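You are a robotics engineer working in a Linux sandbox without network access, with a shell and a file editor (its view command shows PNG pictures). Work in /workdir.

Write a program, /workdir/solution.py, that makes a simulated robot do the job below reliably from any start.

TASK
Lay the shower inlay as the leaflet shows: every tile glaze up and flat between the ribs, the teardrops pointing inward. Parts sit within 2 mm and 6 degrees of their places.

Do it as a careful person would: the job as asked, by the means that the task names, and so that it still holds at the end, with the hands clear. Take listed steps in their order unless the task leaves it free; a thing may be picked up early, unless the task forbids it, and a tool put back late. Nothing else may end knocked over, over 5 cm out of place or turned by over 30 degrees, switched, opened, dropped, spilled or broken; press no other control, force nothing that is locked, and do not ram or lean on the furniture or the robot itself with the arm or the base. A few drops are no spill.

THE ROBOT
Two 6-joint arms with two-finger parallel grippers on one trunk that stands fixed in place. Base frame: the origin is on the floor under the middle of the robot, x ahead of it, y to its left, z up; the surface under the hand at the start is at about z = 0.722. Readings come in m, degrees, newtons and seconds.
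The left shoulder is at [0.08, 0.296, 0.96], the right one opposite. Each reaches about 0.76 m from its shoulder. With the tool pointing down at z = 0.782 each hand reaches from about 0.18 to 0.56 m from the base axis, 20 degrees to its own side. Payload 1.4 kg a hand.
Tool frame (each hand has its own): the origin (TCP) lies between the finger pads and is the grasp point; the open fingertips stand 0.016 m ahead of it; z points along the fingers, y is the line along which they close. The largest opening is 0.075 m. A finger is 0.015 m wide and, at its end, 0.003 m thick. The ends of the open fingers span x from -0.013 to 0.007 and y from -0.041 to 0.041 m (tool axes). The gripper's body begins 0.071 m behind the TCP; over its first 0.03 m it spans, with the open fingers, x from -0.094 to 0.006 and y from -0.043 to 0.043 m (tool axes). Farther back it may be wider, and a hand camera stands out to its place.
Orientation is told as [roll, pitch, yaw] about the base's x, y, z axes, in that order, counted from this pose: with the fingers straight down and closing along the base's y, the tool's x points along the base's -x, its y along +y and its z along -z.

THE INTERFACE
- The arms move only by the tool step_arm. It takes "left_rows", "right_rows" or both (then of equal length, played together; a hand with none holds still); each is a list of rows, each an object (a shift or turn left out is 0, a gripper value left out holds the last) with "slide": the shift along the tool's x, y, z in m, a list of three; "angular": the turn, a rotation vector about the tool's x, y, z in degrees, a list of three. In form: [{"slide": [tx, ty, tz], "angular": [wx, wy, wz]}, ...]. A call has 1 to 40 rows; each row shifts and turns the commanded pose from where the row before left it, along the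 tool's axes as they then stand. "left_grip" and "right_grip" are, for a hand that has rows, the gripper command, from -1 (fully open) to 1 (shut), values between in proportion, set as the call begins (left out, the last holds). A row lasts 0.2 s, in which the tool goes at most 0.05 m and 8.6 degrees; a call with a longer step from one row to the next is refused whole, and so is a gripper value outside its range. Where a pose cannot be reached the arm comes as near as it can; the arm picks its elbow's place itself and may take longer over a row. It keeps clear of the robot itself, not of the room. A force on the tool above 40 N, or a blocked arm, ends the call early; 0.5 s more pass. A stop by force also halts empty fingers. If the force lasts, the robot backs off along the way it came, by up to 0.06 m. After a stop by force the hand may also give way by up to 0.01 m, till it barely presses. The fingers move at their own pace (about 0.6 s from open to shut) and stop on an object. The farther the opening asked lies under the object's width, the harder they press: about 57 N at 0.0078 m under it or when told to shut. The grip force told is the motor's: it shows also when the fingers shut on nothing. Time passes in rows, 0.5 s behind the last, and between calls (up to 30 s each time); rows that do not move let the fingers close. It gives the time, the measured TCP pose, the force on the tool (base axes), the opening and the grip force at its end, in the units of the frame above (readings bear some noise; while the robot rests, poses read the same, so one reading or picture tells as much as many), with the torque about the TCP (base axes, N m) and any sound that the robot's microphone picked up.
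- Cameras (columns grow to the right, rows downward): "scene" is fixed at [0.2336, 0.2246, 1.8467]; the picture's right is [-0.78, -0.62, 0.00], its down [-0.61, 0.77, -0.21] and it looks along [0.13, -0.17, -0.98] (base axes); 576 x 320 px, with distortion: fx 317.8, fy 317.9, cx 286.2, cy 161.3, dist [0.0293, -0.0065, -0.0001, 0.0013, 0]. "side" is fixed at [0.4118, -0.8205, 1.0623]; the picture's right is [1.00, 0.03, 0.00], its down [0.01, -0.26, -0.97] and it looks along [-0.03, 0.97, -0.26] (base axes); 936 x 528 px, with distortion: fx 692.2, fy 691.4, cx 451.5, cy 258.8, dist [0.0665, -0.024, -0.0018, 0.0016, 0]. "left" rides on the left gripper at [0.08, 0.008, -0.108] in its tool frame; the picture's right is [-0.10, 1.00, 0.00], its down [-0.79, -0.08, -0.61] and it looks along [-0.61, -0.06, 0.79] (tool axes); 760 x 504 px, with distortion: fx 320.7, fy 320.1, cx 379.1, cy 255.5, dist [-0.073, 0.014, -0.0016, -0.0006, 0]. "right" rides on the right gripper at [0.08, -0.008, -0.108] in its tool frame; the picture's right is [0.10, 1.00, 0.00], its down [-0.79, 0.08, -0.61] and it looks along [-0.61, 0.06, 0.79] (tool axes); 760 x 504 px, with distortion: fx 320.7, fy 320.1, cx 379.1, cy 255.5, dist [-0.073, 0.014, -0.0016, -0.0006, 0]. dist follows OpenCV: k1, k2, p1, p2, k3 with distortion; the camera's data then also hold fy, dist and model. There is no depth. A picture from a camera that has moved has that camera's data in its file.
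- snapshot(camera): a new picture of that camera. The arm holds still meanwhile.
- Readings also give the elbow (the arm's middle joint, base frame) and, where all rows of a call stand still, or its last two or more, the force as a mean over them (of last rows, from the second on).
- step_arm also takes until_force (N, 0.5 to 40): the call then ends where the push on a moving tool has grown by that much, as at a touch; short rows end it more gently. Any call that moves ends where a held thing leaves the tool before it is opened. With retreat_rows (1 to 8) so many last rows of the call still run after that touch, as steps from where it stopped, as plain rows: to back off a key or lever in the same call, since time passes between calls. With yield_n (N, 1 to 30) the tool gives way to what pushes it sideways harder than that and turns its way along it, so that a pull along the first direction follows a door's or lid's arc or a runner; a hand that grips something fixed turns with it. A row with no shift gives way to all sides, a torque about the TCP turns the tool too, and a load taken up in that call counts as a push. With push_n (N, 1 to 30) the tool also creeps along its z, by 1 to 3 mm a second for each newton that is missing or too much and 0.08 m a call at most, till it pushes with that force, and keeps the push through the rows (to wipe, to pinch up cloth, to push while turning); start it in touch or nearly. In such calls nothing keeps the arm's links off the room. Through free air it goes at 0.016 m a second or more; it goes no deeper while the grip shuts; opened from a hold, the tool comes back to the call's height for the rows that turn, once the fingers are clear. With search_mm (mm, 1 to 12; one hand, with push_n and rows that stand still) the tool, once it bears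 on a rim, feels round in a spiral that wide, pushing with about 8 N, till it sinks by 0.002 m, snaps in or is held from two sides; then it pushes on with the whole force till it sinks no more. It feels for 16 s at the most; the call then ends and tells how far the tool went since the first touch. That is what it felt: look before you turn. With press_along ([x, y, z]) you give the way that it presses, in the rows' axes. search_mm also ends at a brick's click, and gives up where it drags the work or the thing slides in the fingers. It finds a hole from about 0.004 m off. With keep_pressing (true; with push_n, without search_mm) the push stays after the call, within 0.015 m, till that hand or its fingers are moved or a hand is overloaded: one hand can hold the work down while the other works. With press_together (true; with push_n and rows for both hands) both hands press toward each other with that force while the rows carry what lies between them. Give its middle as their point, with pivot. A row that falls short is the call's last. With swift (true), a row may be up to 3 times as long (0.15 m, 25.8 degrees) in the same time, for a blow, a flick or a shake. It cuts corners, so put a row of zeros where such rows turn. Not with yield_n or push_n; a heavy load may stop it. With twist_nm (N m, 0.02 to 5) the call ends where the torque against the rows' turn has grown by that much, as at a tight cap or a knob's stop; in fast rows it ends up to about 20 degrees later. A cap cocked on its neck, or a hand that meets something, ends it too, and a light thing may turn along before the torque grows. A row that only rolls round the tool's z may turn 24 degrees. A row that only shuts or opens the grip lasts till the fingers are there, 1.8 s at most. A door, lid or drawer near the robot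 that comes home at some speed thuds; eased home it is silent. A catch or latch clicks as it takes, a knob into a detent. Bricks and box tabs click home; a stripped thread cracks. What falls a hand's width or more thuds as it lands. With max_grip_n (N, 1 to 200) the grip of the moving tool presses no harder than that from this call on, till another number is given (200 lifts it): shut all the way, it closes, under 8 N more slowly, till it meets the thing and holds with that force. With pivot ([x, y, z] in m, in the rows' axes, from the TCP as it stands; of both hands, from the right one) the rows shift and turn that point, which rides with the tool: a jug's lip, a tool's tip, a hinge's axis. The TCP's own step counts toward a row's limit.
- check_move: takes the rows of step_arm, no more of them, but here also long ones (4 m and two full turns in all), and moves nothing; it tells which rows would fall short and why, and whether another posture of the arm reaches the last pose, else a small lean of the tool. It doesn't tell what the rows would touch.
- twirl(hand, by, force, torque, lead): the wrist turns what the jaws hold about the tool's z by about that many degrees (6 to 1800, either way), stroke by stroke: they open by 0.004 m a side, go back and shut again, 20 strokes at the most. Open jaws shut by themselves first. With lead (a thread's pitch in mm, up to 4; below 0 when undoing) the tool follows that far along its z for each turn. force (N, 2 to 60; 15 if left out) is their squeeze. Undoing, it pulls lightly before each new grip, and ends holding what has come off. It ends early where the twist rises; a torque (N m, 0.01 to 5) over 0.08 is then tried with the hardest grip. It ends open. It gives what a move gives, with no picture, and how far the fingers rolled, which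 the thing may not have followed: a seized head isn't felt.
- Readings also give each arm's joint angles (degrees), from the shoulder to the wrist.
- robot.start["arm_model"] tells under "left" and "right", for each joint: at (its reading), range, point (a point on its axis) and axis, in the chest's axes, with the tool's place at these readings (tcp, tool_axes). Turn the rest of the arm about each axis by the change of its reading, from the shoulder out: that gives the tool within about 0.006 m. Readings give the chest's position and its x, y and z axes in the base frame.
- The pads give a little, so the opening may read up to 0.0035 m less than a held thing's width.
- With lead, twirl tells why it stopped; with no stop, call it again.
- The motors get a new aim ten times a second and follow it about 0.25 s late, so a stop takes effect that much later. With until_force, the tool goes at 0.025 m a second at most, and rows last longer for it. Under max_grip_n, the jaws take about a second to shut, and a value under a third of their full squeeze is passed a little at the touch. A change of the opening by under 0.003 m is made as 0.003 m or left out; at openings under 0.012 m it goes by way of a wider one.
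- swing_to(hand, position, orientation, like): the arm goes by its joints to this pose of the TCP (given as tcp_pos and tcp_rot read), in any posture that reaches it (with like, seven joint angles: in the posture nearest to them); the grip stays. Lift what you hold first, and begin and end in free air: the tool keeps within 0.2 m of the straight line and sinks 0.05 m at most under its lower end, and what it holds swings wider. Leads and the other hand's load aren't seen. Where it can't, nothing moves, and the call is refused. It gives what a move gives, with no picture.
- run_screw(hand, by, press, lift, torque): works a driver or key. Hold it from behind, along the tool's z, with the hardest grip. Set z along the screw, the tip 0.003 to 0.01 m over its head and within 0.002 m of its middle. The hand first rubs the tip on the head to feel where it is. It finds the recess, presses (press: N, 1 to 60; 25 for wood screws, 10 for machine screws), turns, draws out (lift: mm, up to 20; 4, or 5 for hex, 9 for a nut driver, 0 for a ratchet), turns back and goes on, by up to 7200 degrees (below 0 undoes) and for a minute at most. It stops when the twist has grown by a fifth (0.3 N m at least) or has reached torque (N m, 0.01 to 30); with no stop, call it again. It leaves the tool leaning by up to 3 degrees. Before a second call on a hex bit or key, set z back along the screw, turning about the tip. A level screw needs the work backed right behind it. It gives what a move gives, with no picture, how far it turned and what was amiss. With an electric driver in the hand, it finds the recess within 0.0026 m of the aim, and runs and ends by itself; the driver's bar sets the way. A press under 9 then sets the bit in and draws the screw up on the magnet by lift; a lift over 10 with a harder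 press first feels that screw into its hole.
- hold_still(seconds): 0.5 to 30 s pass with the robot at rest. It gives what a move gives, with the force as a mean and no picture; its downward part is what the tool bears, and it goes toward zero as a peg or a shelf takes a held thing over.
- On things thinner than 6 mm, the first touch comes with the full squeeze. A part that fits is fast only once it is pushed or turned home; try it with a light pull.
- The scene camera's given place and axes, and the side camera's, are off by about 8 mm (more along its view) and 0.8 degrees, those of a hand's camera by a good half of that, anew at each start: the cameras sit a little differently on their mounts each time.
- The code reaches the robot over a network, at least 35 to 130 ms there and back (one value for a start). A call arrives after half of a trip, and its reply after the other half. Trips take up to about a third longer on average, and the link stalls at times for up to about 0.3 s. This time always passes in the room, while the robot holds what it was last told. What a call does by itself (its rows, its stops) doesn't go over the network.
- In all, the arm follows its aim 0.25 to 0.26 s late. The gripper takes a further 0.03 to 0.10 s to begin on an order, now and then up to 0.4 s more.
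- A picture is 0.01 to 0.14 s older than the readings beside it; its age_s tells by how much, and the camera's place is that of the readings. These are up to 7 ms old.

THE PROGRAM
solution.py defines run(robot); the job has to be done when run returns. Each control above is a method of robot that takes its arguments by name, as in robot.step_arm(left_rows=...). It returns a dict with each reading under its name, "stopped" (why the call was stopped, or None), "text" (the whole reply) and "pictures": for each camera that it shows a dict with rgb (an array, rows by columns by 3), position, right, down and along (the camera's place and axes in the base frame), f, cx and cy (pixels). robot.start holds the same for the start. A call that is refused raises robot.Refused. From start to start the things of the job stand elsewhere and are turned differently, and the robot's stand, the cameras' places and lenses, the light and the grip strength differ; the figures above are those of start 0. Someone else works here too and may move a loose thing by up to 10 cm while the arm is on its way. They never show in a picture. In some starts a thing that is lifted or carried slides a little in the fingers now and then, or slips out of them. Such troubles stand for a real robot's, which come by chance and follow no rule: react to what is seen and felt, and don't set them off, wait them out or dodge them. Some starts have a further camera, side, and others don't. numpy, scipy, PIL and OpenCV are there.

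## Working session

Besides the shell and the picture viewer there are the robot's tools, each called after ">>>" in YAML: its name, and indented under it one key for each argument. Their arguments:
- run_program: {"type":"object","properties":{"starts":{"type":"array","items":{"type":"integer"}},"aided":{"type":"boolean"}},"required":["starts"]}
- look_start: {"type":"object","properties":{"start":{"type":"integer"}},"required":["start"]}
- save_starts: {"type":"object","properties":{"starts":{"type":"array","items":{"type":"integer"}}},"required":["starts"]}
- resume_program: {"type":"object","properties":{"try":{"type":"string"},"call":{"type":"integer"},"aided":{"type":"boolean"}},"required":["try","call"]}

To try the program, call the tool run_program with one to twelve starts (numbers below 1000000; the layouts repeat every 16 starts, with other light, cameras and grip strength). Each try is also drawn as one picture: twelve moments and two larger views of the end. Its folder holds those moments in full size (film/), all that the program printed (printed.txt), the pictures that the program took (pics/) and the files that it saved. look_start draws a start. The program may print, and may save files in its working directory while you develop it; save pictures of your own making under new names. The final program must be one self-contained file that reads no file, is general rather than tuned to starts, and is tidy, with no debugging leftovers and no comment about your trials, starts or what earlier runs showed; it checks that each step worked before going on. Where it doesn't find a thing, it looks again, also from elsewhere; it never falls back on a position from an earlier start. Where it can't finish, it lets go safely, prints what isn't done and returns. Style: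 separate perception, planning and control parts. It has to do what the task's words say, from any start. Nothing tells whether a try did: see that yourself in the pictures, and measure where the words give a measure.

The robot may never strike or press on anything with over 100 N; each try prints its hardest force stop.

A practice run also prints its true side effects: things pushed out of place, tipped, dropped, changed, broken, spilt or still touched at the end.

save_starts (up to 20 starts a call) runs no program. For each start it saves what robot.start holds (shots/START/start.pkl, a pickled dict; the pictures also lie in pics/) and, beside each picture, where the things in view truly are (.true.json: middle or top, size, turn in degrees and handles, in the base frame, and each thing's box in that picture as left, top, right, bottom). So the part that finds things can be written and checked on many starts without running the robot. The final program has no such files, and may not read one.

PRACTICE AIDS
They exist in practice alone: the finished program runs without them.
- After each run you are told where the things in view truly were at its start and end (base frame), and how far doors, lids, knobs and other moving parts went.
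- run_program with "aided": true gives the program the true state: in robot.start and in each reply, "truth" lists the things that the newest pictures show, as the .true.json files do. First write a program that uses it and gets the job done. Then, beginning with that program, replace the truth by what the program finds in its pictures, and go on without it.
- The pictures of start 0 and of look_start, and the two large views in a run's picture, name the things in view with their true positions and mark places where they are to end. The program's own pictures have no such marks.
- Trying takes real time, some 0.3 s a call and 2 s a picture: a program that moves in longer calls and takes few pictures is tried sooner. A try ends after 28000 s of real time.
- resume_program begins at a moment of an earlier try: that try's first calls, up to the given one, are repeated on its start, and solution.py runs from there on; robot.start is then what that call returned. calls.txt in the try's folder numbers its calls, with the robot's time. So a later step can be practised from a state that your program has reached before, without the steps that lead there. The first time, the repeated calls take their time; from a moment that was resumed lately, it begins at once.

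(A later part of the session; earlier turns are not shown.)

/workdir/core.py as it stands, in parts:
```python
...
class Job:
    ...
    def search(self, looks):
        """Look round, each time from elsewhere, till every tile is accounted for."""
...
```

```bash
cd /workdir && awk '/  #35 /,/  #61 /' runs/031_start8/log.txt | sed -E 's/ +/ /g' | cut -c1-190 | head -90
```

```text
 #35 l sure11 s2 d[ 0.06 0.27 0.05 0.25 1.67 -0.15] z6.2 e24
 adjust [ 0.04 -0.08 -0.1 0.43 -0.23 0.93] lag [ 0.3 -2.34 1.34] F [-2.1 0.6 0.4]
 #36 l sure11 s2 d[ 0. 0.25 -0.05 0.11 0.7 -0.01] z8.1 e24
 took 13.4 49.8 grip [53.1 0. -1.86] [-179.98 -10.26 -0.1 ]
 #37 l sure11 s5 d[ 0.33 -0.18 -0.04 0.4 1.77 -0.67] z51.9 e20 load 0.97/79 g[52.65 -0.1 -0.04][-179.77 -10.13 -0.1 ] w13.4
 adjust [ 0. 0. 0.01 0.18 -0.43 -11.58] lag [-1.34 -1.2 0.3 ] F [ 1.2 0. -0.7]
 #38 l sure11 s1 d[ 0.22 0.09 -0. 0.63 -0.11 0.05] z39.8 e21 load 0.94/102 g[52.72 0.12 0.17][-179.83 -9.78 -0.07] w13.4
 adjust [ 0. 0. 0.08 0.57 -0.31 0. ] lag [-1.65 -1.5 -1.08] F [ 6. -1.7 -1.6]
 #39 l sure11 s7 d[ 0.3 0.09 0.08 0.47 0.28 -0.58] z37.6 e22 load 0.95/102 g[52.72 0.12 0.17][-179.83 -9.78 -0.07] w13.4
 steer True z 14.0 err [-0.24 -0.45 -1.39] [ 0.3 0.27 -0.49]
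 adjust [-0. 0. -0.21 0.6 -0.25 -7.68] lag [-1.71 -1.58 1.61] F [-2.8 2.3 -0.6]
 #40 l sure11 s3 d[ 0.2 -0.04 0.04 0.65 -0.67 1.05] z33.4 e23 load 0.92/102 g[52.72 0.12 0.17][-179.83 -9.78 -0.07] w13.4
 adjust [ 0. -0. 0.09 0.01 0.49 -3.89] lag [-1.31 -1.26 2.6 ] F [ 0.8 0.7 -1.7]
 #41 l sure11 s0 d[ 0.19 -0.05 -0.07 0.37 -0.88 0.39] z30.6 e23 load 0.92/102 g[52.72 0.12 0.17][-179.83 -9.78 -0.07] w13.4
 steer True z 4.5 err [0.73 0.32 1.31] [-0.1 0.47 -0.05]
 adjust [-0. -0. 0. 0.01 0.01 2.84] lag [-2.35 -1.47 -1.15] F [ 3.2 -0.5 -1.3]
 adjust [-0.06 -0.02 -0.01 4.28 -8.4 0.25] lag [-0.78 -0.19 2.18] F [-4.6 3. -1.1]
 adjust [-0.02 -0.01 -0. 1.29 -2.39 0.12] lag [0. 0.72 1.97] F [-4.1 2.9 -0.6]
 adjust [-0.03 -0.03 -0. 1.5 -2.48 0.22] lag [2.43 1.04 2.04] F [2.6 2.5 2.6]
 adjust [-0.03 -0.03 -0. 1.4 -2.46 0.22] lag [1.54 2.76 1.45] F [3.4 1.8 3.8]
 #42 l sure11 s154 WAITED d[ 0.3 -0.02 0.27 -4.31 5.16 -0.5 ] z32.7 e7 load 0.83/97 g[52.72 0.12 0.17][-179.83 -9.78 -0.07] w13.4
 adjust [-0. -0. -0.45 0.47 -0. -3.02] lag [2.04 2.56 3.51] F [2.2 2.5 3.5]
 #43 l sure11 s28 d[ 0.34 0.22 0.05 -1.14 1.44 0.05] z32.5 e5 load 0.80/97 g[52.72 0.12 0.17][-179.83 -9.78 -0.07] w13.4
 adjust [ 0. -0. -0.27 0.28 -0. -3.07] lag [4.63 1.61 7.12] F [-2.4 5. 6.4]
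 #44 l sure11 s22 WAITED d[ 0.82 0.43 0.04 -2.65 2.24 -2.45] z30.6 e6 load 0.95/97 g[52.72 0.12 0.17][-179.83 -9.78 -0.07] w13.4
 adjust [-0. -0. -0.28 0.29 -0. -0. ] lag [3.38 2.13 4.46] F [-2.6 3.6 2.2]
 #45 l sure11 s6 d[ 0.28 0.15 0.05 -0.66 0.69 -0.14] z30.6 e6 load 0.95/97 g[52.72 0.12 0.17][-179.83 -9.78 -0.07] w13.4
 steer True z 4.0 err [-0.46 1.77 1.13] [ 0.36 -0.52 0.5 ]
 adjust [-3.74 0.45 -0.29 0.39 0.71 -3.93] lag [ 2.96 -0.12 3.14] F [ 5.3 -2.3 2.8]
 #46 l sure11 s78 WAITED d[-0.06 -1.04 -0.31 7.42 -3.99 5.38] z31.0 e17 load 0.98/102 g[52.72 0.12 0.17][-179.83 -9.78 -0.07] w13.4
 steer False z 2.2 err [ 8.79 10.37 6.23] [-1.26 0.08 2.02]
TROUBLE the tile did not come to its place
 #47 l sure11 s9 d[ 0.21 0.07 0.05 1.2 0.04 -0.93] z46.6 e16 load 0.78/101 g[52.72 0.12 0.17][-179.83 -9.78 -0.07] w13.4
 adjust [ 0. 0. -0. 0.58 0.36 -6.96] lag [-3.58 -0.73 -1.54] F [ 3.3 -1.5 -0.8]
 #48 l sure11 s3 d[ 0.2 0.04 -0.05 0.79 -0.23 -0.18] z40.1 e18 load 0.92/102 g[52.72 0.12 0.17][-179.83 -9.78 -0.07] w13.4
 steer True z 14.0 err [ 0.58 -0.4 0.92] [-0.02 0.04 -0.56]
 adjust [-0. 0. -0.01 0.6 0.42 -9.8 ] lag [-2.94 -1.39 1.08] F [-0.6 -0.1 -1.3]
 #49 l sure11 s3 d[ 0.25 -0.03 0.04 0.77 0.08 0.91] z33.8 e20 load 0.84/102 g[52.72 0.12 0.17][-179.83 -9.78 -0.07] w13.4
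 adjust [-0. 0. -0.01 -0.32 0.82 -3.9 ] lag [-2.06 -1.3 0.9 ] F [-2. 1.4 -0.8]
 #50 l sure11 s1 d[ 0.19 0.04 -0.02 0.5 -0.8 0.44] z29.6 e20 load 0.93/102 g[52.72 0.12 0.17][-179.83 -9.78 -0.07] w13.4
 adjust [ 0. 0. -0.04 -0.87 1.03 0. ] lag [-2.05 -1.55 -1.29] F [ 3. -2.8 -1.4]
 #51 l sure11 s2 d[ 0.28 0.08 0.01 0.57 -0.41 -0.19] z26.8 e22 load 0.98/102 g[52.72 0.12 0.17][-179.83 -9.78 -0.07] w13.4
 steer True z 4.5 err [ 1.15 0.34 -2.72] [ 0.15 0.21 -0.14]
 adjust [-0.13 -0.2 -0.01 6.95 -9.54 0.74] lag [-0.77 -1.22 1.51] F [-5.3 2.7 0.1]
 adjust [-0.05 -0.1 -0. 2.35 -2.86 0.41] lag [ 0.76 -0.82 2.48] F [-3.4 2.1 -0.3]
 adjust [-0.03 -0.03 -0. 1.38 -2.49 0.22] lag [0.82 0.18 2.34] F [-0.7 2.9 1.2]
 adjust [-0.02 -0.02 -0. 1.24 -2.44 0.19] lag [ 1.3 -0.81 2.87] F [-3.7 1.1 0.9]
 #52 l sure11 s140 WAITED d[ 0.18 0.01 0.16 -4.51 4.01 -0.22] z34.1 e3 load 0.99/102 g[52.72 0.12 0.17][-179.83 -9.78 -0.07] w13.4
 steer False z 4.0 err [ 2.76 -0.68 5.08] [ 0.32 -0.65 0.31]
TROUBLE the tile did not come to its place
 #53 l sure11 s7 d[ 0.3 0.15 -0.21 -0.39 -1.86 -0.37] z51.7 e9 load 0.96/94 g[52.72 0.12 0.17][-179.83 -9.78 -0.07] w13.4
 adjust [ -0. 0. 0.05 1.14 3.79 -11.62] lag [-3.15 0.44 -4.14] F [ 4.4 -2.2 -3.3]
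 #54 l sure11 s12 d[ 0.34 0.19 -0.14 0.11 -0.92 -1.08] z34.0 e13 load 0.90/102 g[52.72 0.12 0.17][-179.83 -9.78 -0.07] w13.4
 adjust [-0.41 -0.65 0.06 0.7 -0.83 5.13] lag [-1.65 0.15 -0.87] F [ 4. -1.1 -1.5]
 #55 l sure11 s4 d[ 0.21 0.02 -0.07 0.39 -0.67 -0.3 ] z42.6 e14 load 0.99/82 g[52.72 0.12 0.17][-179.83 -9.78 -0.07] w13.4
 adjust [ 0. -0. 0.08 -1.39 0.51 0. ] lag [-2.05 -0.06 -0.97] F [ 3.6 -0.6 -1. ]
 #56 l sure11 s5 d[ 0.21 0.07 0.11 0.95 0.12 -0.04] z42.7 e17 load 0.92/78 g[52.72 0.12 0.17][-179.83 -9.78 -0.07] w13.4
 adjust [ 0. 0. 0.06 -1.17 0.23 -0. ] lag [-3.32 0.92 -1.78] F [ 3.7 -2.2 -1.5]
 #57 l sure11 s5 d[ 0.25 -0. -0.04 0.58 -0.58 -0.09] z41.9 e20 load 0.89/98 g[52.72 0.12 0.17][-179.83 -9.78 -0.07] w13.4
 steer True z 14.0 err [-0.6 0.2 2.49] [-0.13 -0.08 -0.23]
 adjust [ 0. 0. 0.07 0.23 -0.31 -11.43] lag [-2.08 0.09 -0.53] F [ 1.6 -1.4 -1.2]
 #58 l sure11 s2 d[0.21 0.03 0.06 0.9 0.15 0.62] z32.2 e20 load 0.98/97 g[52.72 0.12 0.17][-179.83 -9.78 -0.07] w13.4
 adjust [ 0. -0. 0.06 -1.21 0.25 -2.34] lag [-2.62 -0.91 -1.6 ] F [ 3. -1.4 -1.8]
 #59 l sure11 s4 d[0.19 0.09 0.14 1.13 1.51 0.06] z28.5 e23 load 0.94/102 g[52.72 0.12 0.17][-179.83 -9.78 -0.07] w13.4
 steer True z 4.5 err [-0.45 1.17 -1.54] [ 0.41 -0.08 -0.06]
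 adjust [-0.14 -0.21 -0.01 7.71 -9.92 0.77] lag [ 2.62 -2.16 5.41] F [-4.4 2.7 4.4]
 adjust [-0.02 -0.01 -0. 1.1 -2.38 0.14] lag [-0.52 0.53 1.58] F [-0.8 1.4 -0.7]
 adjust [-0.02 -0.01 -0. 1.1 -2.38 0.14] lag [-0.5 -0.06 0.85] F [4.1 0. 1.6]
 adjust [-0.02 -0.01 -0. 1.1 -2.38 0.14] lag [-1.05 -2.42 0.81] F [ 0. -0.3 -1.9]
 #60 l sure11 s30 d[ 0.15 -0.03 0.08 -1.53 2.42 -0.14] z32.7 e8 load 0.96/97 g[52.72 0.12 0.17][-179.83 -9.78 -0.07] w13.4
 steer False z 4.0 err [7.57 1.86 4.35] [0.39 0.06 0.57]
TROUBLE the tile did not come to its place
 #61 l sure11 s4 d[ 0.23 0.07 -0.05 -1.1 -0.29 -0.78] z49.4 e7 load 0.95/97 g[52.72 0.12 0.17][-179.83 -9.78 -0.07] w13.4
```

```bash
cd /workdir && cat > st_elbow.py <<'E'
import glob,re,sys
rows=[]
for d in sorted(glob.glob('runs/02[6-9]_*')+glob.glob('runs/03*_*')):
    try: lines=open(d+'/log.txt').read().split('\n')
    except: continue
    cur=None;e=None
    for l in lines:
        m=re.match(r'  #(\d+) (\w).* e(\d+)',l)
        if m: e=int(m[3]);n=int(m[1]);continue
        if l.startswith('PLAN'):
            cur=None
            if l.startswith('PLAN take green') and 'in the tray' in l:
                g=re.search(r'grasp \[\s*([-\d.]+)\s+([-\d.]+)\s+([-\d.]+)\s*\] \[\s*([-\d.]+)',l)
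                cur=dict(run=d[5:],hand=l.split()[3][0],cost=float(l.split()[4]),lean=float(g[2]),off=float(g[4]),slot=re.search(r'at \((-?\d+)',l)[1],es=[],fails=0,res='?');rows.append(cur)
        elif cur is not None:
            if l.startswith('  steer True z 14') or l.startswith('  steer True z 15') or l.startswith('  steer True z 13'): cur['es'].append(e)
            if 'did not come to its place' in l: cur['fails']+=1
            if l.startswith('CHECK'): cur['res']='ok' if ' filled' in l else 'NO';cur=None
            elif l.startswith('TROUBLE') and 'place' not in l: cur['res']=l[8:30]
rows=[r for r in rows if r['es']]
rows.sort(key=lambda r:r['es'][0])
for r in rows[:48]: print(r['run'],r['hand'],r['slot'],r['cost'],r['lean'],r['off'],r['es'],r['fails'],r['res'])
import numpy as np
for lo,hi in ((0,25),(25,30),(30,35),(35,40),(40,50),(50,70),(70,170)):
    s=[r for r in rows if lo<=r['es'][0]<hi]
    print(lo,hi,len(s),sum(r['fails']>0 for r in s),sum(r['fails'] for r in s),sum(r['res']!='ok' for r in s))
E
python st_elbow.py
```

```text
031_start8 l 94 4.3 -10.0 52.0 [22, 18, 20, 9, 21] 5 ?
029_start109 l 94 7.58 15.0 -77.4 [24] 0 ok
029_start70 l 94 4.19 10.0 -78.2 [24] 0 ok
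030_start118 l 94 4.15 10.0 -78.2 [25] 0 ok
029_start109 l 94 8.72 20.0 -91.7 [26, 40, 39] 3 ?
030_start127 l 94 5.74 15.0 -77.4 [26] 0 ok
028_start54 l 94 4.54 15.0 62.4 [27] 0 ok
029_start63 l 94 6.96 15.0 77.4 [27, 27, 29] 3 ?
029_start65 l 94 7.15 20.0 61.7 [27, 28] 1 ok
030_start79 l 94 5.93 15.0 -77.4 [27] 0 ok
029_start102 r 94 11.29 35.0 -89.9 [28, 30, 35] 2 ok
029_start63 l 94 5.77 15.0 -77.4 [28, 26] 1 ok
029_start79 l 94 6.0 15.0 -77.4 [28] 0 ok
030_start113 l 94 7.16 20.0 61.7 [28] 0 ok
030_start127 l 94 6.73 15.0 77.4 [28, 26, 25] 3 ?
030_start79 l 94 5.82 15.0 -77.4 [28, 27, 28] 3 ?
028_start54 r 94 11.3 35.0 89.9 [29, 39] 1 NO
028_start55 l 94 1.24 -0.0 -50.6 [29] 0 ok
029_start70 r 94 12.18 35.0 -89.9 [29, 38, 38] 3 ?
029_start77 l 94 8.64 15.0 -77.4 [29] 0 ok
028_start59 r 94 5.65 20.0 -76.7 [30] 0 ok
028_start61 l 94 8.42 15.0 -77.4 [30] 0 ok
029_start62 l 94 6.95 25.0 61.1 [30] 0 ok
029_start85 r 94 3.67 10.0 -63.2 [30, 30] 1 ok
030_start117 r 94 3.57 10.0 -63.2 [30] 0 ok
030_start79 l 94 7.24 10.0 -63.2 [30] 0 NO
029_start79 l 94 7.26 10.0 63.2 [31, 30, 32] 3 ?
029_start94 l 94 6.6 20.0 -76.7 [31] 0 ok
028_start56 l 94 3.56 5.0 -64.3 [32, 32] 1 ok
029_start91 r 94 5.62 20.0 -76.7 [32] 0 ok
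030_start120 l 94 3.63 5.0 64.3 [32, 32] 1 ok
027_start34 r 94 3.73 15.0 -62.4 [33] 0 ok
030_start119 l 94 1.13 -5.0 -51.3 [34] 0 ok
027_start41 r 94 1.11 -0.0 -50.6 [35] 0 ok
028_start56 r -94 0.96 -0.0 -50.6 [36] 0 ok
030_start120 r -94 1.04 -0.0 -50.6 [36] 0 ok
031_start8 r -94 1.08 -0.0 -50.6 [36] 0 ok
029_start91 l -94 0.75 -5.0 51.3 [37] 0 ok
028_start53 r 94 6.2 20.0 -91.7 [38] 0 ok
028_start51 r 94 2.41 -5.0 51.3 [39] 0 ok
028_start59 l -94 0.77 -5.0 51.3 [39] 0 ok
030_start116 r -94 0.93 -0.0 -50.6 [40] 0 ok
031_start4 r -94 0.95 -0.0 -50.6 [41] 0 ok
028_start52 r -94 0.92 -0.0 -50.6 [42] 0 ok
030_start114 l 94 1.13 -5.0 51.3 [43] 0 ok
028_start50 l 94 1.11 -5.0 51.3 [44] 0 ok
031_start2 l 94 1.13 -5.0 51.3 [44] 0 ok
028_start58 l 94 1.39 5.0 -49.3 [46] 0 ok
0 25 3 1 5 1
25 30 17 9 20 6
30 35 13 4 6 2
35 40 8 0 0 0
40 50 13 0 0 0
50 70 22 0 0 0
70 170 30 0 0 0
```

```bash
cd /workdir && cat > st_elbow.py <<'E'
import glob,re,sys
import numpy as np
rows=[]
for d in sorted(glob.glob('runs/02[4-9]_*')+glob.glob('runs/03*_*')):
    try: lines=open(d+'/log.txt').read().split('\n')
    except: continue
    cur=None;e=None;tray=None;att=None
    for l in lines:
        m=re.match(r'  #(\d+) (\w).* e(\d+)',l)
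        if m: e=int(m[3]);n=int(m[1]);continue
        if l.startswith('TRAY '): tray=l.split()[1:4]
        if l.startswith('PLAN'):
            cur=None
            if l.startswith('PLAN take green') and 'in the tray' in l:
                g=re.search(r'grasp \[\s*([-\d.]+)\s+([-\d.]+)\s+([-\d.]+)\s*\] \[\s*([-\d.]+)',l)
                cur=dict(run=d[5:],hand=l.split()[3][0],lean=float(g[2]),off=float(g[4]),slot=re.search(r'at \((-?\d+)',l)[1],tray=tray);att=None
        elif cur is not None:
            m=re.match(r'  steer (\w+) z ([\d.]+) err (.*)',l)
            if m:
                z=float(m[2])
                if z>12.5:
                    att=dict(cur,e=e,roll=round(np.degrees(np.arcsin((z-13)/7.1))/4)*4,res='?',n=n,k=0);rows.append(att)
                if att: att['k']+=1;att['last']=re.sub(r'\s+',' ',m[3])
            if att and l.startswith('TROUBLE'): att['res']='fail%d'%att['k'] if 'place' in l else l[8:30];att=None
            if att and l.startswith('CHECK'): att['res']='ok' if ' filled' in l else 'NO';cur=None
rows.sort(key=lambda r:(r['roll'],r['e']))
if __name__=='__main__':
  for r in rows:
    if r['res']!='ok': print(r['run'],r['n'],r['hand'],r['tray'],r['lean'],r['off'],'roll',r['roll'],'e',r['e'],r['res'],r['last'])
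  for roll in (0,4,8,12,16):
    print(roll,' '.join(f"{r['e']}{'' if r['res']=='ok' else '!'}" for r in rows if r['roll']==roll and r['e']<50))
E
python st_elbow.py
```

```text
029_start85 32 r ['0.4531', '-0.0217', '-1.44'] 10.0 -63.2 roll 4 e 30 fail4 [-0.66 -0.66 5.3 ] [ 0.2 -0.25 0.28]
031_start8 62 l ['0.5049', '0.0704', '-1.97'] -10.0 52.0 roll 8 e 9 fail4 [0.4 2.07 5.47] [-0.19 0.58 -0.43]
031_start8 48 l ['0.5049', '0.0704', '-1.97'] -10.0 52.0 roll 8 e 18 fail3 [ 2.76 -0.68 5.08] [ 0.32 -0.65 0.31]
031_start8 57 l ['0.5049', '0.0704', '-1.97'] -10.0 52.0 roll 8 e 20 fail3 [7.57 1.86 4.35] [0.39 0.06 0.57]
031_start8 76 l ['0.5049', '0.0704', '-1.97'] -10.0 52.0 roll 8 e 21 fail4 [13.06 10.57 7.16] [-0.38 1.03 2.08]
031_start8 39 l ['0.5049', '0.0704', '-1.97'] -10.0 52.0 roll 8 e 22 fail4 [ 8.79 10.37 6.23] [-1.26 0.08 2.02]
028_start56 53 l ['0.506', '0.068', '-1.94'] 5.0 -64.3 roll 8 e 32 fail4 [1.13 2. 5.02] [-0.12 0.38 -0.01]
030_start120 47 l ['0.5067', '0.0697', '-1.83'] 5.0 64.3 roll 8 e 32 fail4 [-1.07 -2.45 6.37] [ 0.07 0.55 -0.11]
030_start127 53 l ['0.5013', '0.0487', '-4.01'] 15.0 77.4 roll 12 e 25 fail3 [-4.96 0.25 -1.34] [-0.07 -0.81 0.61]
029_start109 42 l ['0.4878', '0.0026', '0.29'] 20.0 -91.7 roll 12 e 26 fail4 [-0.02 3.56 6.04] [0.44 0.1 0.31]
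030_start127 48 l ['0.5013', '0.0487', '-4.01'] 15.0 77.4 roll 12 e 26 fail3 [-4.9 -1. 0.99] [-0.27 -0.67 0.39]
029_start63 44 l ['0.501', '0.0503', '-3.97'] 15.0 77.4 roll 12 e 27 fail4 [-2.59 -1.83 5.31] [-0.07 -0.45 0.02]
029_start63 51 l ['0.501', '0.0503', '-3.97'] 15.0 77.4 roll 12 e 27 fail3 [-4.08 -0.53 0.18] [ 0.12 -1.66 0.33]
029_start65 37 l ['0.5011', '0.0546', '-2.21'] 20.0 61.7 roll 12 e 27 fail4 [-0.89 -1.24 4.5 ] [ 0.1 -0.23 -0.2 ]
030_start79 72 l ['0.5018', '0.0498', '-3.94'] 15.0 -77.4 roll 12 e 27 fail4 [2.88 2.21 4.82] [0.26 0.61 0.08]
029_start102 36 r ['0.5017', '0.1549', '-1.32'] 35.0 -89.9 roll 12 e 28 fail3 [ 4.17 -1.18 1.58] [0.46 1.88 0.45]
029_start63 74 l ['0.501', '0.0503', '-3.97'] 15.0 -77.4 roll 12 e 28 fail3 [ 3.7 0.34 -0.7 ] [ 0.25 1.13 -0.36]
030_start127 43 l ['0.5013', '0.0487', '-4.01'] 15.0 77.4 roll 12 e 28 fail3 [-4.59 -1.61 1.39] [-0.11 -1.47 0.2 ]
030_start79 63 l ['0.5018', '0.0498', '-3.94'] 15.0 -77.4 roll 12 e 28 fail4 [0.91 2.04 4.86] [0.19 0.05 0.41]
030_start79 79 l ['0.5018', '0.0498', '-3.94'] 15.0 -77.4 roll 12 e 28 fail4 [0.76 2.11 4.99] [0.17 0. 0.25]
028_start54 40 r ['0.5015', '0.155', '-1.24'] 35.0 89.9 roll 12 e 29 fail4 [2.93 1.96 6.79] [ 0.18 -0.79 1.23]
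029_start63 57 l ['0.501', '0.0503', '-3.97'] 15.0 77.4 roll 12 e 29 fail4 [-0.33 -1.92 6.33] [ 0.09 -0.81 0.03]
029_start70 50 r ['0.5015', '0.1563', '-1.33'] 35.0 -89.9 roll 12 e 29 fail3 [ 5. 1.43 -0.43] [0.01 2.93 0.48]
029_start102 41 r ['0.5017', '0.1549', '-1.32'] 35.0 -89.9 roll 12 e 30 fail3 [ 1.43 -1.35 3.65] [-0.05 0.37 0.65]
029_start79 49 l ['0.5019', '0.0499', '-3.93'] 10.0 63.2 roll 16 e 30 fail4 [-0.15 -1.91 4.39] [ 0.03 -0.07 -0.64]
030_start79 37 l ['0.5018', '0.0498', '-3.94'] 10.0 -63.2 roll 16 e 30 NO [1.41 1.73 3.18] [0.42 0.56 0.06]
029_start79 42 l ['0.5019', '0.0499', '-3.93'] 10.0 63.2 roll 16 e 31 fail4 [-0.26 -1.64 3.84] [ 0.17 -0.44 -0.19]
029_start79 56 l ['0.5019', '0.0499', '-3.93'] 10.0 63.2 roll 16 e 32 fail4 [-0.27 -1.71 4.47] [ 0.3 0.01 -0.57]
029_start70 55 r ['0.5015', '0.1563', '-1.33'] 35.0 -89.9 roll 16 e 38 fail3 [ 4.63 2.35 -0.68] [0.42 1.66 0.69]
029_start70 61 r ['0.5015', '0.1563', '-1.33'] 35.0 -89.9 roll 16 e 38 fail3 [ 4.58 1.87 -1.2 ] [0.39 1.48 0.42]
028_start54 51 r ['0.5015', '0.155', '-1.24'] 35.0 89.9 roll 16 e 39 NO [-1.99 -0.21 3.16] [-0.44 -0.24 -0.18]
029_start109 64 l ['0.4878', '0.0026', '0.29'] 20.0 -91.7 roll 16 e 39 fail3 [3.26 1.93 2.21] [-0.32 0.86 0.11]
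029_start109 54 l ['0.4878', '0.0026', '0.29'] 20.0 -91.7 roll 16 e 40 fail2 [2.24 3.22 1.11] [-0.36 0.73 1.17]
0 29 35 36 36 36 37 38 39 39 40 41 42 43 43 44 44 46 46 46 47 47 48 49 49
4 30 30! 30 30 32 34 34
8 9! 18! 20! 21! 22! 24 25 27 30 31 32! 32 32! 32 33
12 25! 26! 26 26! 26 27! 27! 27! 27! 27 28! 28! 28 28 28 28! 28! 28! 29! 29! 29! 30! 35
16 24 29 30 30! 30! 31! 32! 38! 38! 39! 39! 40!
```

```bash
cd /workdir && awk '/  #41 /,/  #52 /' runs/030_start127/log.txt | sed -E 's/ +/ /g' | cut -c1-190; echo; awk '/  #41 /,/  #49 /' runs/029_start79/log.txt | sed -E 's/ +/ /g' | cut -c1-190; cat src/20_models.py | sed -n 1,60p
```

```text
 #41 l sure11 s14 d[ 0.18 -0.42 0.02 -1.72 -1.25 -0.16] z48.9 e30 load 0.96/72 g[ 75.78 -0.19 -28.37][-179.54 15.21 -0.17] w13.4
 adjust [ -0.66 -0.02 -0.4 5.4 0.36 -11.86] lag [-3.88 0.82 0.83] F [-0.2 0.4 -0.3]
 #42 l sure11 s2 d[-0. -0.12 -0.03 -0.56 -1.59 0.05] z37.6 e29 load 0.97/64 g[ 75.78 -0.19 -28.37][-179.54 15.21 -0.17] w13.4
 adjust [ 0. 0. -0.19 2.05 0.41 0. ] lag [-3.11 1.1 -1.37] F [-1.6 -0.3 -0.8]
 #43 l sure11 s3 d[ 0.04 -0.14 -0. -0.58 -1.44 0.06] z35.4 e28 load 0.96/65 g[ 75.78 -0.19 -28.37][-179.54 15.21 -0.17] w13.4
 steer True z 14.5 err [ 0.09 -0.24 -1. ] [-0.12 0.51 -0.19]
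 adjust [ 0. 0. -0. -0.1 -0.01 -8.14] lag [-3.43 1.04 -0.93] F [-1.1 0.3 0. ]
 #44 l sure11 s1 d[-0.08 -0.08 0.02 -0.25 -1.45 0.29] z27.8 e28 load 0.92/64 g[ 75.78 -0.19 -28.37][-179.54 15.21 -0.17] w13.4
 steer True z 5.0 err [ 0.08 -0.1 1.04] [-0.12 0.54 -0.07]
 adjust [-0.06 0.03 0.01 3.85 10.33 -0.09] lag [-4.25 -4.89 0.25] F [-0.3 -2.8 2.2]
 #45 l sure11 s5 d[-0.19 -0.1 -0.21 -0.77 -3.18 0.18] z29.1 e28 load 0.98/54 g[ 75.78 -0.19 -28.37][-179.54 15.21 -0.17] w13.4
 steer False z 4.5 err [-4.59 -1.61 1.39] [-0.11 -1.47 0.2 ]
TROUBLE the tile did not come to its place
 #46 l sure11 s5 d[-0.02 -0.11 0.16 0.44 1. 0.03] z45.9 e29 load 0.98/63 g[ 75.78 -0.19 -28.37][-179.54 15.21 -0.17] w13.4
 adjust [ 0. 0. -0.2 1.26 -2.75 -9.17] lag [-4.15 0.71 -1.48] F [-1.9 -0.2 -1.3]
 #47 l sure11 s3 d[-0.02 -0.08 0.1 0.32 0.12 0.1 ] z35.7 e28 load 0.97/64 g[ 75.78 -0.19 -28.37][-179.54 15.21 -0.17] w13.4
 adjust [ 0. 0. -0.15 1.82 -0.38 0. ] lag [-2.99 -0.55 -0.77] F [-1.5 0.9 -0.4]
 #48 l sure11 s2 d[-0.05 -0.12 0.07 0.07 -0.81 0.28] z36.6 e26 load 0.97/63 g[ 75.78 -0.19 -28.37][-179.54 15.21 -0.17] w13.4
 steer True z 14.5 err [-1.19 -0.85 0.03] [ 0.1 0.57 -0.09]
 adjust [-0. -0. -0.15 -0.4 0.85 -9.3 ] lag [-3.08 -0.48 -0.08] F [-1. 0.6 -1. ]
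 #49 l sure11 s1 d[-0.02 -0.15 0. -0.32 -1.39 0.09] z27.8 e27 load 0.96/63 g[ 75.78 -0.19 -28.37][-179.54 15.21 -0.17] w13.4
 steer True z 5.0 err [-0.99 -0.05 1.01] [-0.28 0.67 0.18]
 adjust [-0.06 0.03 0.01 3.89 10.32 -0.09] lag [-3.82 -4.52 0.1 ] F [ 1.3 -1.8 0.2]
 #50 l sure11 s7 d[-0.08 -0.12 -0.2 -1.2 -3.19 0.11] z28.1 e26 load 0.97/61 g[ 75.78 -0.19 -28.37][-179.54 15.21 -0.17] w13.4
 steer False z 4.5 err [-4.9 -1. 0.99] [-0.27 -0.67 0.39]
TROUBLE the tile did not come to its place
 #51 l sure11 s6 d[-0.03 -0.16 0.21 0.75 1.38 -0.01] z46.1 e26 load 0.94/65 g[ 75.78 -0.19 -28.37][-179.54 15.21 -0.17] w13.4
 adjust [ 0. -0. -0.06 1.26 -1. -9.14] lag [-3.7 -0.06 0.47] F [-0.7 0.9 -0.8]
 #52 l sure11 s1 d[-0.06 -0.13 0.08 0.43 -0.77 0.18] z37.9 e26 load 0.96/64 g[ 75.78 -0.19 -28.37][-179.54 15.21 -0.17] w13.4

 #41 l sure11 s3 d[ 0.08 -0.08 -0.16 -0.18 -2.48 0.44] z35.1 e31 load 0.99/64 g[ 61.6 -0.15 -15.81][179.86 10.47 -0.1 ] w13.6
 adjust [-0. -0. 0.23 0.61 1.91 -0. ] lag [-1.72 0.7 -0.32] F [-2.3 1.2 -0.4]
 #42 l sure11 s3 d[ 0.05 0. -0.02 -0.21 -1.29 -0.12] z35.3 e31 load 0.99/63 g[ 61.6 -0.15 -15.81][179.86 10.47 -0.1 ] w13.6
 steer True z 15.0 err [-1.86 -0.3 0.19] [-0.32 0.02 0.05]
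 adjust [-0. 0. 0.21 0.31 1.26 -9.4 ] lag [-1.71 1.85 -0.51] F [-1.8 0.6 -1.1]
 #43 l sure11 s2 d[ 0.03 0. -0.04 -0.13 -1.51 0.14] z25.9 e32 load 0.77/55 g[ 61.6 -0.15 -15.81][179.86 10.47 -0.1 ] w13.6
 steer True z 5.5 err [ 0.63 -0.21 0.5 ] [-0.14 0.05 -0.07]
 adjust [-0.05 0.03 0.01 3.84 9.68 -0.13] lag [-3.98 -1.58 -1.93] F [-6.3 1.3 0. ]
 #44 l sure11 s5 d[-0.12 0.01 -0.17 -0.07 -2.79 0.2 ] z24.5 e33 load 0.95/75 g[ 61.6 -0.15 -15.81][179.86 10.47 -0.1 ] w13.6
 steer True z 5.0 err [-0.56 -0.15 -1.37] [ 0.08 -1.4 0.42]
 adjust [ 4.59 -0.52 0.22 0.13 -0.53 -3.93] lag [-3.51 -1.59 1.69] F [-3.8 1.3 3.3]
 #45 l sure11 s4 d[-0.05 -0. -0.17 -0.18 -1.57 0.85] z24.2 e28 load 0.96/82 g[ 61.6 -0.15 -15.81][179.86 10.47 -0.1 ] w13.6
 adjust [ 0. 0. -0.04 -0.03 0. -3.83] lag [-3.7 -1.29 4.71] F [-4.9 1.7 8.2]
 #46 l sure11 s7 d[ 0.01 -0.1 -0.02 0.41 -1.16 1.05] z24.2 e28 load 0.95/77 g[ 61.6 -0.15 -15.81][179.86 10.47 -0.1 ] w13.6
 adjust [ 0. -0. -0.03 -0.02 0. -3.79] lag [-3.62 -1.16 7.79] F [-8.6 2.4 12.5]
 #47 l sure11 s9 d[-0.01 -0.16 0.04 0.4 -1. 1.19] z24.3 e28 load 0.95/82 g[ 61.6 -0.15 -15.81][179.86 10.47 -0.1 ] w13.6
 steer False z 3.2 err [-0.26 -1.64 3.84] [ 0.17 -0.44 -0.19]
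TROUBLE the tile did not come to its place
 #48 l sure11 s3 d[ 0.11 -0.07 -0.03 0.68 -0.76 -0.55] z43.2 e31 load 1.00/62 g[ 61.6 -0.15 -15.81][179.86 10.47 -0.1 ] w13.6
 adjust [-0.64 -0.05 -0.17 0.99 -2.02 -8.01] lag [-1.82 1.41 -1.13] F [-2.2 1.4 -1.1]
 #49 l sure11 s2 d[ 0.08 -0.03 0.03 -0. -0.75 -0.38] z34.7 e30 load 0.98/61 g[ 61.6 -0.15 -15.81][179.86 10.47 -0.1 ] w13.6
# ======================================================================================
# Perception: models of the things
# ======================================================================================

class Solid:
    """A convex piece of one material."""

    def __init__(self, corners, material, tracked=True):
        self.corners = np.asarray(corners, float)
        self.material = MATERIALS.index(material)
        hull = ConvexHull(self.corners)
        alike = np.abs(hull.equations[:, None] - hull.equations).max(-1) < 1e-6
        first, face = np.unique(alike.argmax(1), return_inverse=True)
        self.planes = hull.equations[first]
        self.edges = [(*self.corners[np.delete(triangle, k)],
                       self.planes[face[i], :3], self.planes[face[j], :3])
                      for i, triangle in enumerate(hull.simplices)
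                      for k, j in enumerate(hull.neighbors[i]) if tracked and face[i] < face[j]]


class Model:
    """Solids in one frame, with points spread along their edges."""

    SPACING = 1.25 * MM

    def __init__(self, solids):
        self.solids = solids
        rows = []
        for index, solid in enumerate(solids):
            for start, end, left, right in solid.edges:
                length = norm(end - start)
                count = int(length / self.SPACING)
                for k in range(count if length > 3 * MM else 0):
                    part = (k + 0.5) / count
                    rows.append([*(start + part * (end - start)), *(end - start) / length,
                                 *left, *right, min(part, 1 - part) * length,
                                 k - count // 2, index, len(rows) - k])
        rows = np.array(rows)
        self.points, self.tangents, self.left, self.right = np.split(rows[:, :12], 4, axis=1)
        self.to_corner = rows[:, 12]
        self.rank, self.solid, self.edge = rows[:, 13:].astype(int).T


def tile_outline(shape, inset=0.0):
    x, y, _ = SIZES[shape] / 2 - inset
    return octagon(2 * x) if shape == "octagon" else rectangle(-x, x, -y, y)


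def side_points(shape, count, inset=0.0):
    """So many points along each side of a tile's outline, side by side."""
    corners = tile_outline(shape, inset)
    part = (np.arange(count)[:, None] + 0.5) / count
    return corners[:, None] + part * (np.roll(corners, 1, axis=0) - corners)[:, None]


def face_grid(shape, step, margin=0.0):
    """Points over a tile's face and a margin round it, and how far inside the outline each lies."""
    x, y, _ = SIZES[shape] / 2 + margin
    points = np.mgrid[-x:x:step, -y:y:step].reshape(2, -1).T
    inside = depth_inside(tile_outline(shape), points)
```

```bash
cd /workdir && sed -n 60,165p src/20_models.py && sed -n 15,63p src/00_head.py
```

```text
    inside = depth_inside(tile_outline(shape), points)
    return points[inside > -margin], inside[inside > -margin]


def tile_model(kind):
    """The origin is the middle of the underside; a teardrop points along x."""
    shape = SHAPES[kind]
    top = SIZES[shape][2]
    seam = top - GLAZE_BAND[kind]
    return Model([Solid(prism(tile_outline(shape), 0, seam), "biscuit", False),
                  Solid(prism(tile_outline(shape, 0.35 * MM), seam, top), kind)])


def fallen_strip_model():
    """A strip that lies on its side, with its glaze toward y."""
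    length, height, width = SIZES["strip"]
    seam = width / 2 - 2.6 * MM
    return Model([Solid(prism(rectangle(-length / 2, length / 2, *span), 0, height), material)
                  for span, material in (((-width / 2, seam), "bare"), ((seam, width / 2), "band"))])


def rib(start, end):
    along = unit(np.subtract(end, start))
    side = np.array([-along[1], along[0]]) * 0.885 * MM
    section = [(-1, 0), (1, 0), (-1, 2.6 * MM), (1, 2.6 * MM), (0, RIDGE)]
    return Solid([[*(point + k * side), z] for point in (start, end) for k, z in section], "rib")


def tray_border():
    """The outlines of the rim's four bars and of the fixed triangles along it."""
    (u, v), (wide, long), leg = INNER, OUTER, 12.8 * MM
    bars, triangles = [], []
    for s in (-1, 1):
        bars += [rectangle(s * u, s * wide, -long, long), rectangle(-u, u, s * v, s * long)]
        a, b = s * (np.array([1.5, 2]) * PITCH - 1.5 * MM)
        triangles += [[(a, y - leg), (a, y + leg), (a - s * leg, y)] for y in (-PITCH, 0, PITCH)]
        triangles += [[(x - leg, b), (x + leg, b), (x, b - s * leg)] for x in (-PITCH / 2, PITCH / 2)]
        triangles += [[(a, t * b), (a, t * (b - s * leg)), (a - s * leg, t * b)] for t in (-1, 1)]
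    return bars, list(np.array(triangles))


def tray_model():
    """The origin is the middle of the pockets' floor; y runs along the long side."""
    solids, seen = [], set()
    cell = octagon(PITCH)
    for i, j, k in itertools.product((-1, 0, 1), (-1.5, -0.5, 0.5, 1.5), range(8)):
        start, end = cell[[k - 1, k]] + np.array([i, j]) * PITCH
        u, v = np.round((start + end) / 2 / PITCH, 2)
        if (u, v) not in seen and abs(u) < 1.5 and abs(v) < 2:
            seen.add((u, v))
            solids.append(rib(start, end))
    solids += [rib(np.array([u, -2]) * PITCH, np.array([u, 2]) * PITCH) for u in (-1.5, 1.5)]
    for bar in BARS:
        crest = np.clip(bar, -INNER - [2 * MM, 1], INNER + [2 * MM, 1])
        solids.append(Solid(prism(crest, 0.6 * MM, RIM), "brass"))
        if (crest != bar).any():
            solids.append(Solid(prism(crest + np.sign(bar) * [2 * MM, 0], 0, RIM), "brass", False))
    solids += [Solid(prism(triangle, 0, RIM), "border", False) for triangle in TRIANGLES]
    return Model(solids + [Solid(prism(TRAY_OUTLINE, -BOARD, 0), "board", False)])


BARS, TRIANGLES = tray_border()
TRAY_OUTLINE = rectangle(-1, 1, -1, 1) * OUTER
TILE_MODELS = {kind: tile_model(kind) for kind in SHAPES}
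FALLEN_STRIP = fallen_strip_model()
TRAY_MODEL = tray_model()


class Body:
    """A model at a pose. The spread (turn, shift) says how far a fit may move it."""

    def __init__(self, model, where, spread=None):
        self.model, self.pose, self.spread = model, where, spread
        self.in_hand = False
        self.score, self.seen = 0.0, 0


class Tile(Body):
    def __init__(self, kind, where, spread=None, fallen=False):
        super().__init__(FALLEN_STRIP if fallen else TILE_MODELS[kind], where, spread)
        self.kind, self.shape, self.fallen = kind, SHAPES[kind], fallen
        self.length, self.width, self.height = SIZES[self.shape][[0, 2, 1] if fallen else [0, 1, 2]]
        self.symmetry = 1 if kind == "blue" or fallen else SYMMETRY[self.shape]
        self.range = np.inf

    def twin(self, where=None, spread=None):
        return Tile(self.kind, self.pose if where is None else where, spread, self.fallen)

    def on_table(self):
        return self.pose[2, 3] < TABLE + 0.8 * MM

    def top(self):
        return apply(self.pose, prism(tile_outline(self.shape), 0, self.height))[:, 2].max()

    def middle(self):
        return apply(self.pose, (0, 0, self.height / 2))

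    def footprint(self):
        return carry_outline(self.pose, tile_outline(self.shape))


def spread(tilt, yaw, across, height):
    """Standard deviations, given in degrees and millimetres."""
    return np.array([tilt * DEG, tilt * DEG, yaw * DEG, across * MM, across * MM, height * MM])


import numpy as np
from scipy.optimize import linear_sum_assignment
from scipy.spatial import ConvexHull
from scipy.spatial.transform import Rotation

MM = 1e-3
DEG = np.pi / 180

TABLE = 0.722
BOARD = 12.4 * MM
FLOOR = TABLE + BOARD
PITCH = 57 * MM
RIDGE = 4.15 * MM
RIM = 9.45 * MM
INNER = np.array([101.8, 113.2]) * MM
OUTER = np.array([105.8, 117.6]) * MM
CHANNEL = 94.1 * MM

SIZES = {
    "octagon": np.array([54.0, 54.0, 10.0]) * MM,
    "dot": np.array([20.8, 20.8, 10.0]) * MM,
    "strip": np.array([225.0, 14.2, 16.0]) * MM,
}
SHAPES = {"green": "strip", "red": "octagon", "white": "octagon", "blue": "octagon",
          "black": "dot", "yellow": "dot"}
# How far down a tile's side its glaze stands out from the body.
GLAZE_BAND = {"green": 1.7 * MM, "red": 1.55 * MM, "white": 0.2 * MM, "blue": 1.7 * MM,
              "black": 1.9 * MM, "yellow": 0.6 * MM}
SYMMETRY = {"octagon": 8, "dot": 4, "strip": 2}
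COLOURS = {
    "wood": (165, 140, 100), "board": (150, 145, 135), "rib": (165, 80, 40),
    "brass": (140, 110, 30), "biscuit": (125, 105, 88), "border": (45, 45, 45),
    "bare": (187, 164, 132), "band": (60, 105, 80),
    "green": (60, 110, 80), "red": (170, 62, 48), "white": (205, 200, 185),
    "blue": (42, 72, 125), "black": (45, 43, 40), "yellow": (205, 160, 45),
}
MATERIALS = list(COLOURS)

# The outline of one finger as the hand's camera sees it, with the pad at y = 0.
FINGER = np.array([[49.45, 1.76, 45.7], [13.14, -0.34, 5.1], [0.28, 0.19, 0.0],
                   [-1.21, 2.65, 0.7], [-1.37, 7.55, 28.85], [-1.52, 22.82, 65.6],
                   [-3.37, 24.27, 74.1]]) * MM
WIDEST = 75 * MM


class Trouble(Exception):
    """A step did not work; the job looks again and tries anew."""
```

```bash
cd /workdir && python show.py 030_start127 44,45,49,50 F && cp tmp/v.png tmp/a.png && python show.py 029_start79 43,44,45,47 F && cp tmp/v.png tmp/b.png
```

```text
(no output)
```

View /workdir/tmp/a.png

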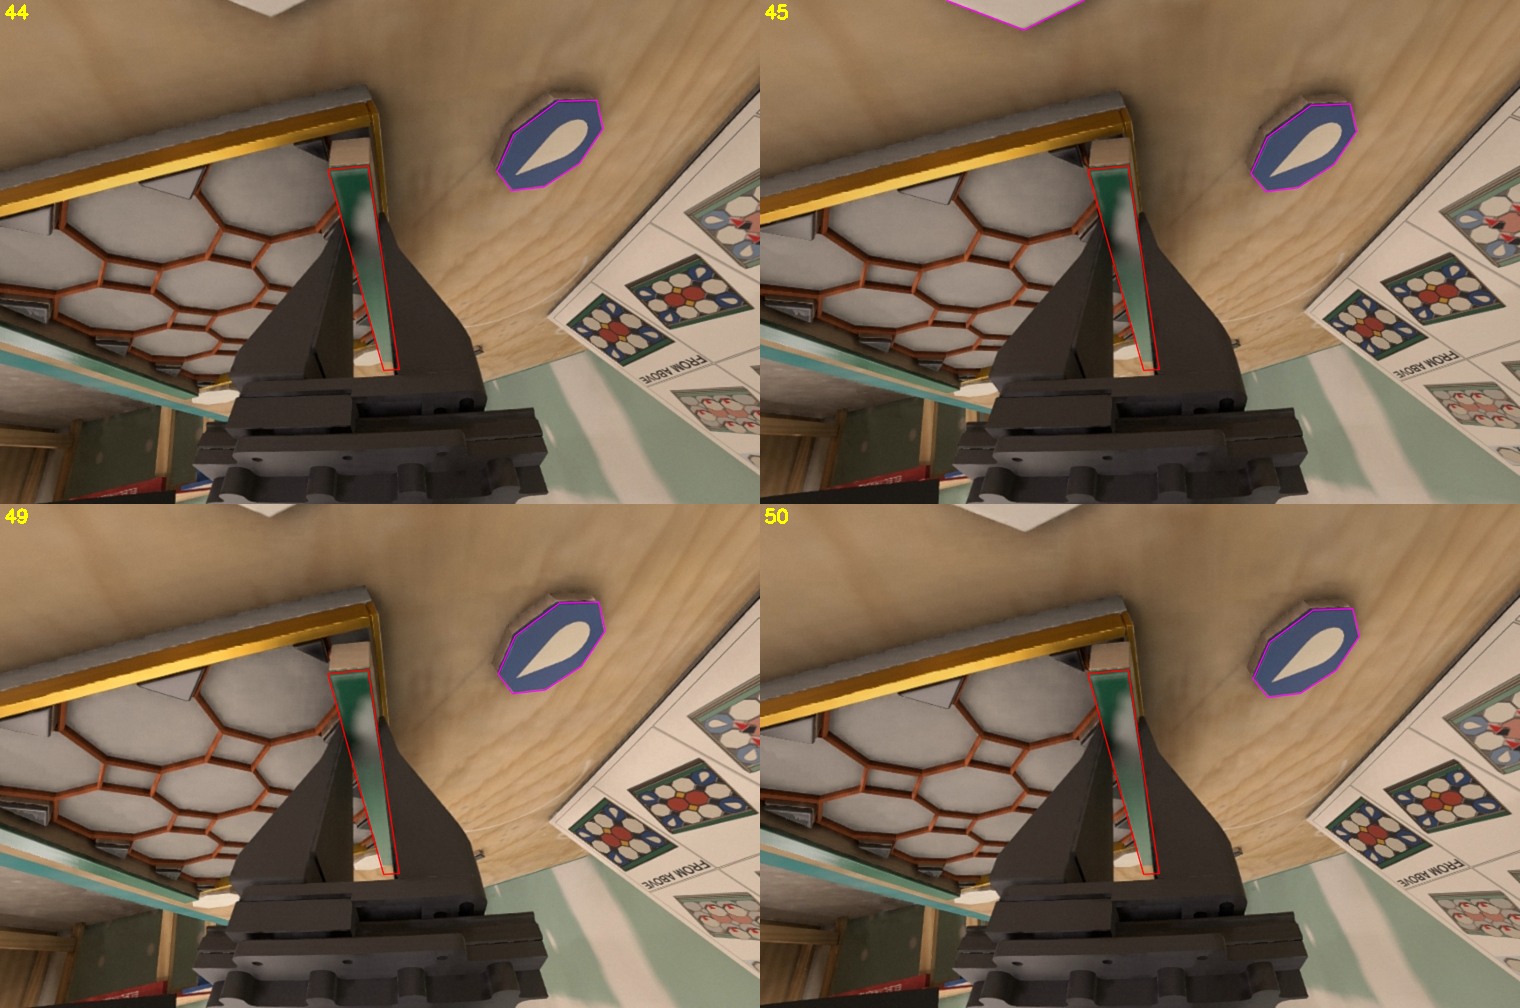

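View /workdir/tmp/b.png

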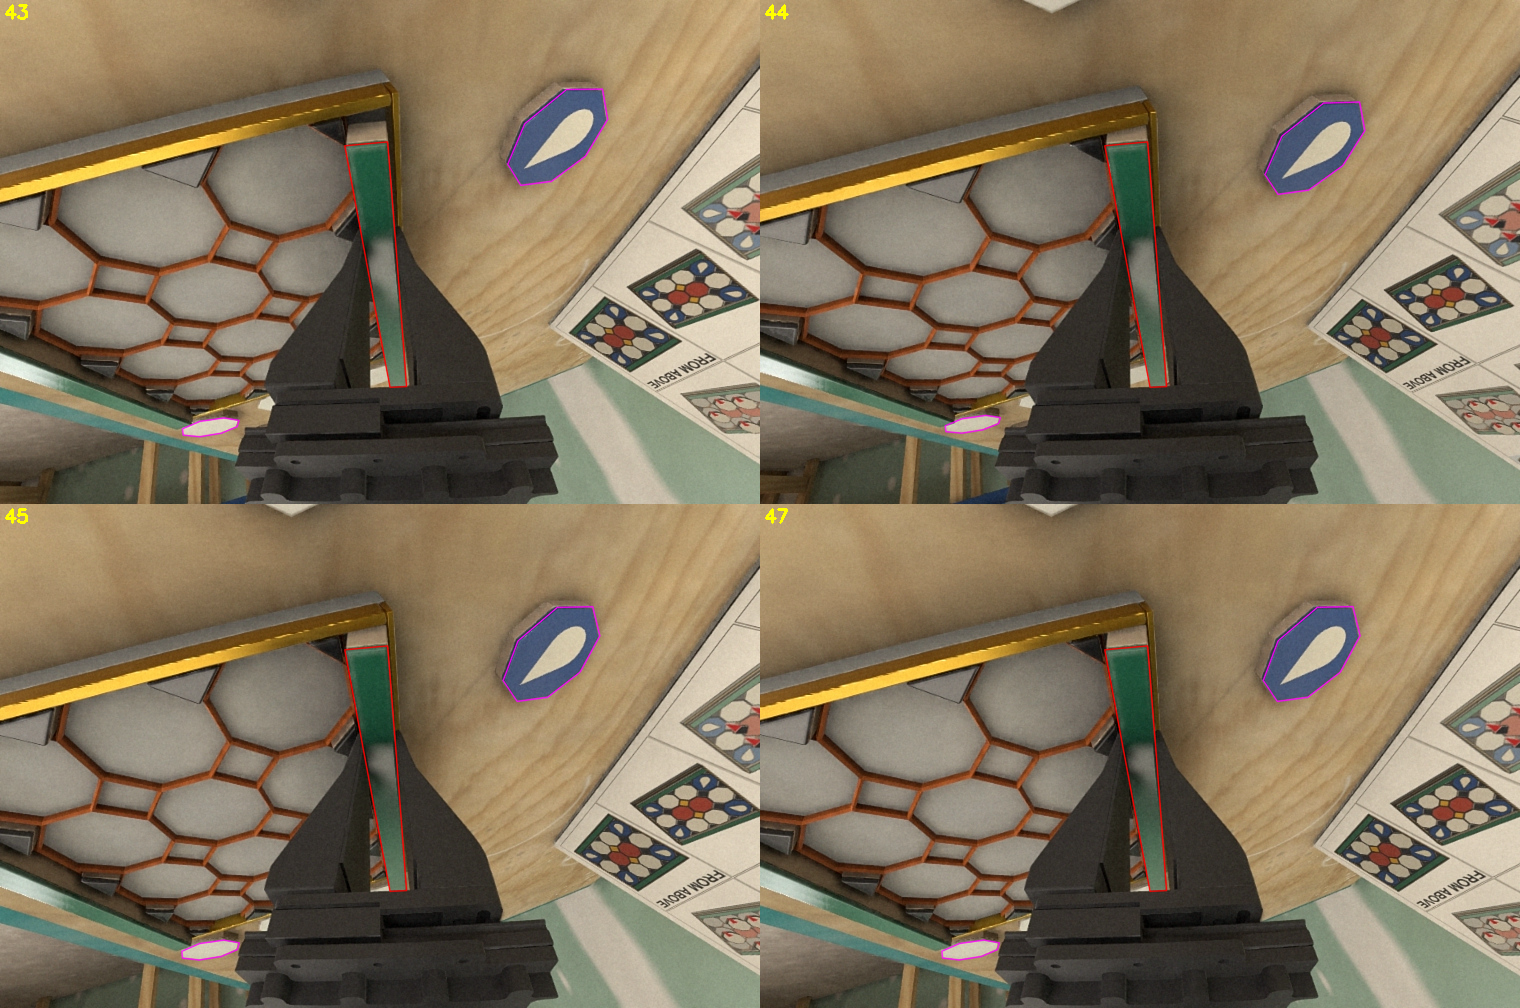

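```bash
cd /workdir && grep -l "class Stub\|class Fake\|class R" *.py | head; ls shots | head -20; cat > st_short.py <<'E'
import glob,re
import numpy as np
rows=[]
for d in sorted(glob.glob('runs/02[4-9]_*')+glob.glob('runs/03*_*')):
    try: lines=open(d+'/log.txt').read().split('\n')
    except: continue
    cur=None
    for l in lines:
        m=re.match(r'  #(\d+) (\w).* e(\d+)',l)
        if m: e=int(m[3]);continue
        if l.startswith('PLAN'):
            cur=None
            if l.startswith('PLAN take green') and 'in the tray' in l:
                g=re.search(r'grasp \[\s*([-\d.]+)\s+([-\d.]+)\s+([-\d.]+)\s*\] \[\s*([-\d.]+)',l);cur=np.sign(float(g[4]));k=9
        elif cur:
            m=re.match(r'  steer (\w+) z ([\d.]+) err \[\s*([-\d.]+)\s+([-\d.]+)\s+([-\d.]+)',l)
            if m:
                k=0 if float(m[2])>12.5 else k+1
                if k==2: rows.append((e,-cur*float(m[3]),m[1]=='True'))
r=np.array(rows)
for lo,hi in ((0,35),(35,50),(50,170)):
    s=r[(r[:,0]>=lo)&(r[:,0]<hi)]
    print(lo,hi,len(s),np.percentile(s[:,1],[0,10,25,50,75,90,100]).round(1),(s[:,1]>2.5).sum(),(s[:,1]>3).sum())
E
python st_short.py
```

```text
f7.py
w1.py
y2.py
0
1
10
11
12
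13
14
15
2
3
4
5
6
7
8
9
0 35 49 [-7.6 -0.3  0.2  0.7  2.   4.1  5. ] 11 9
35 50 25 [-3.4  0.1  0.3  0.6  1.3  3.3  4.6] 4 4
50 170 62 [-0.7  0.   0.4  0.8  1.1  1.4  3.3] 1 1
```

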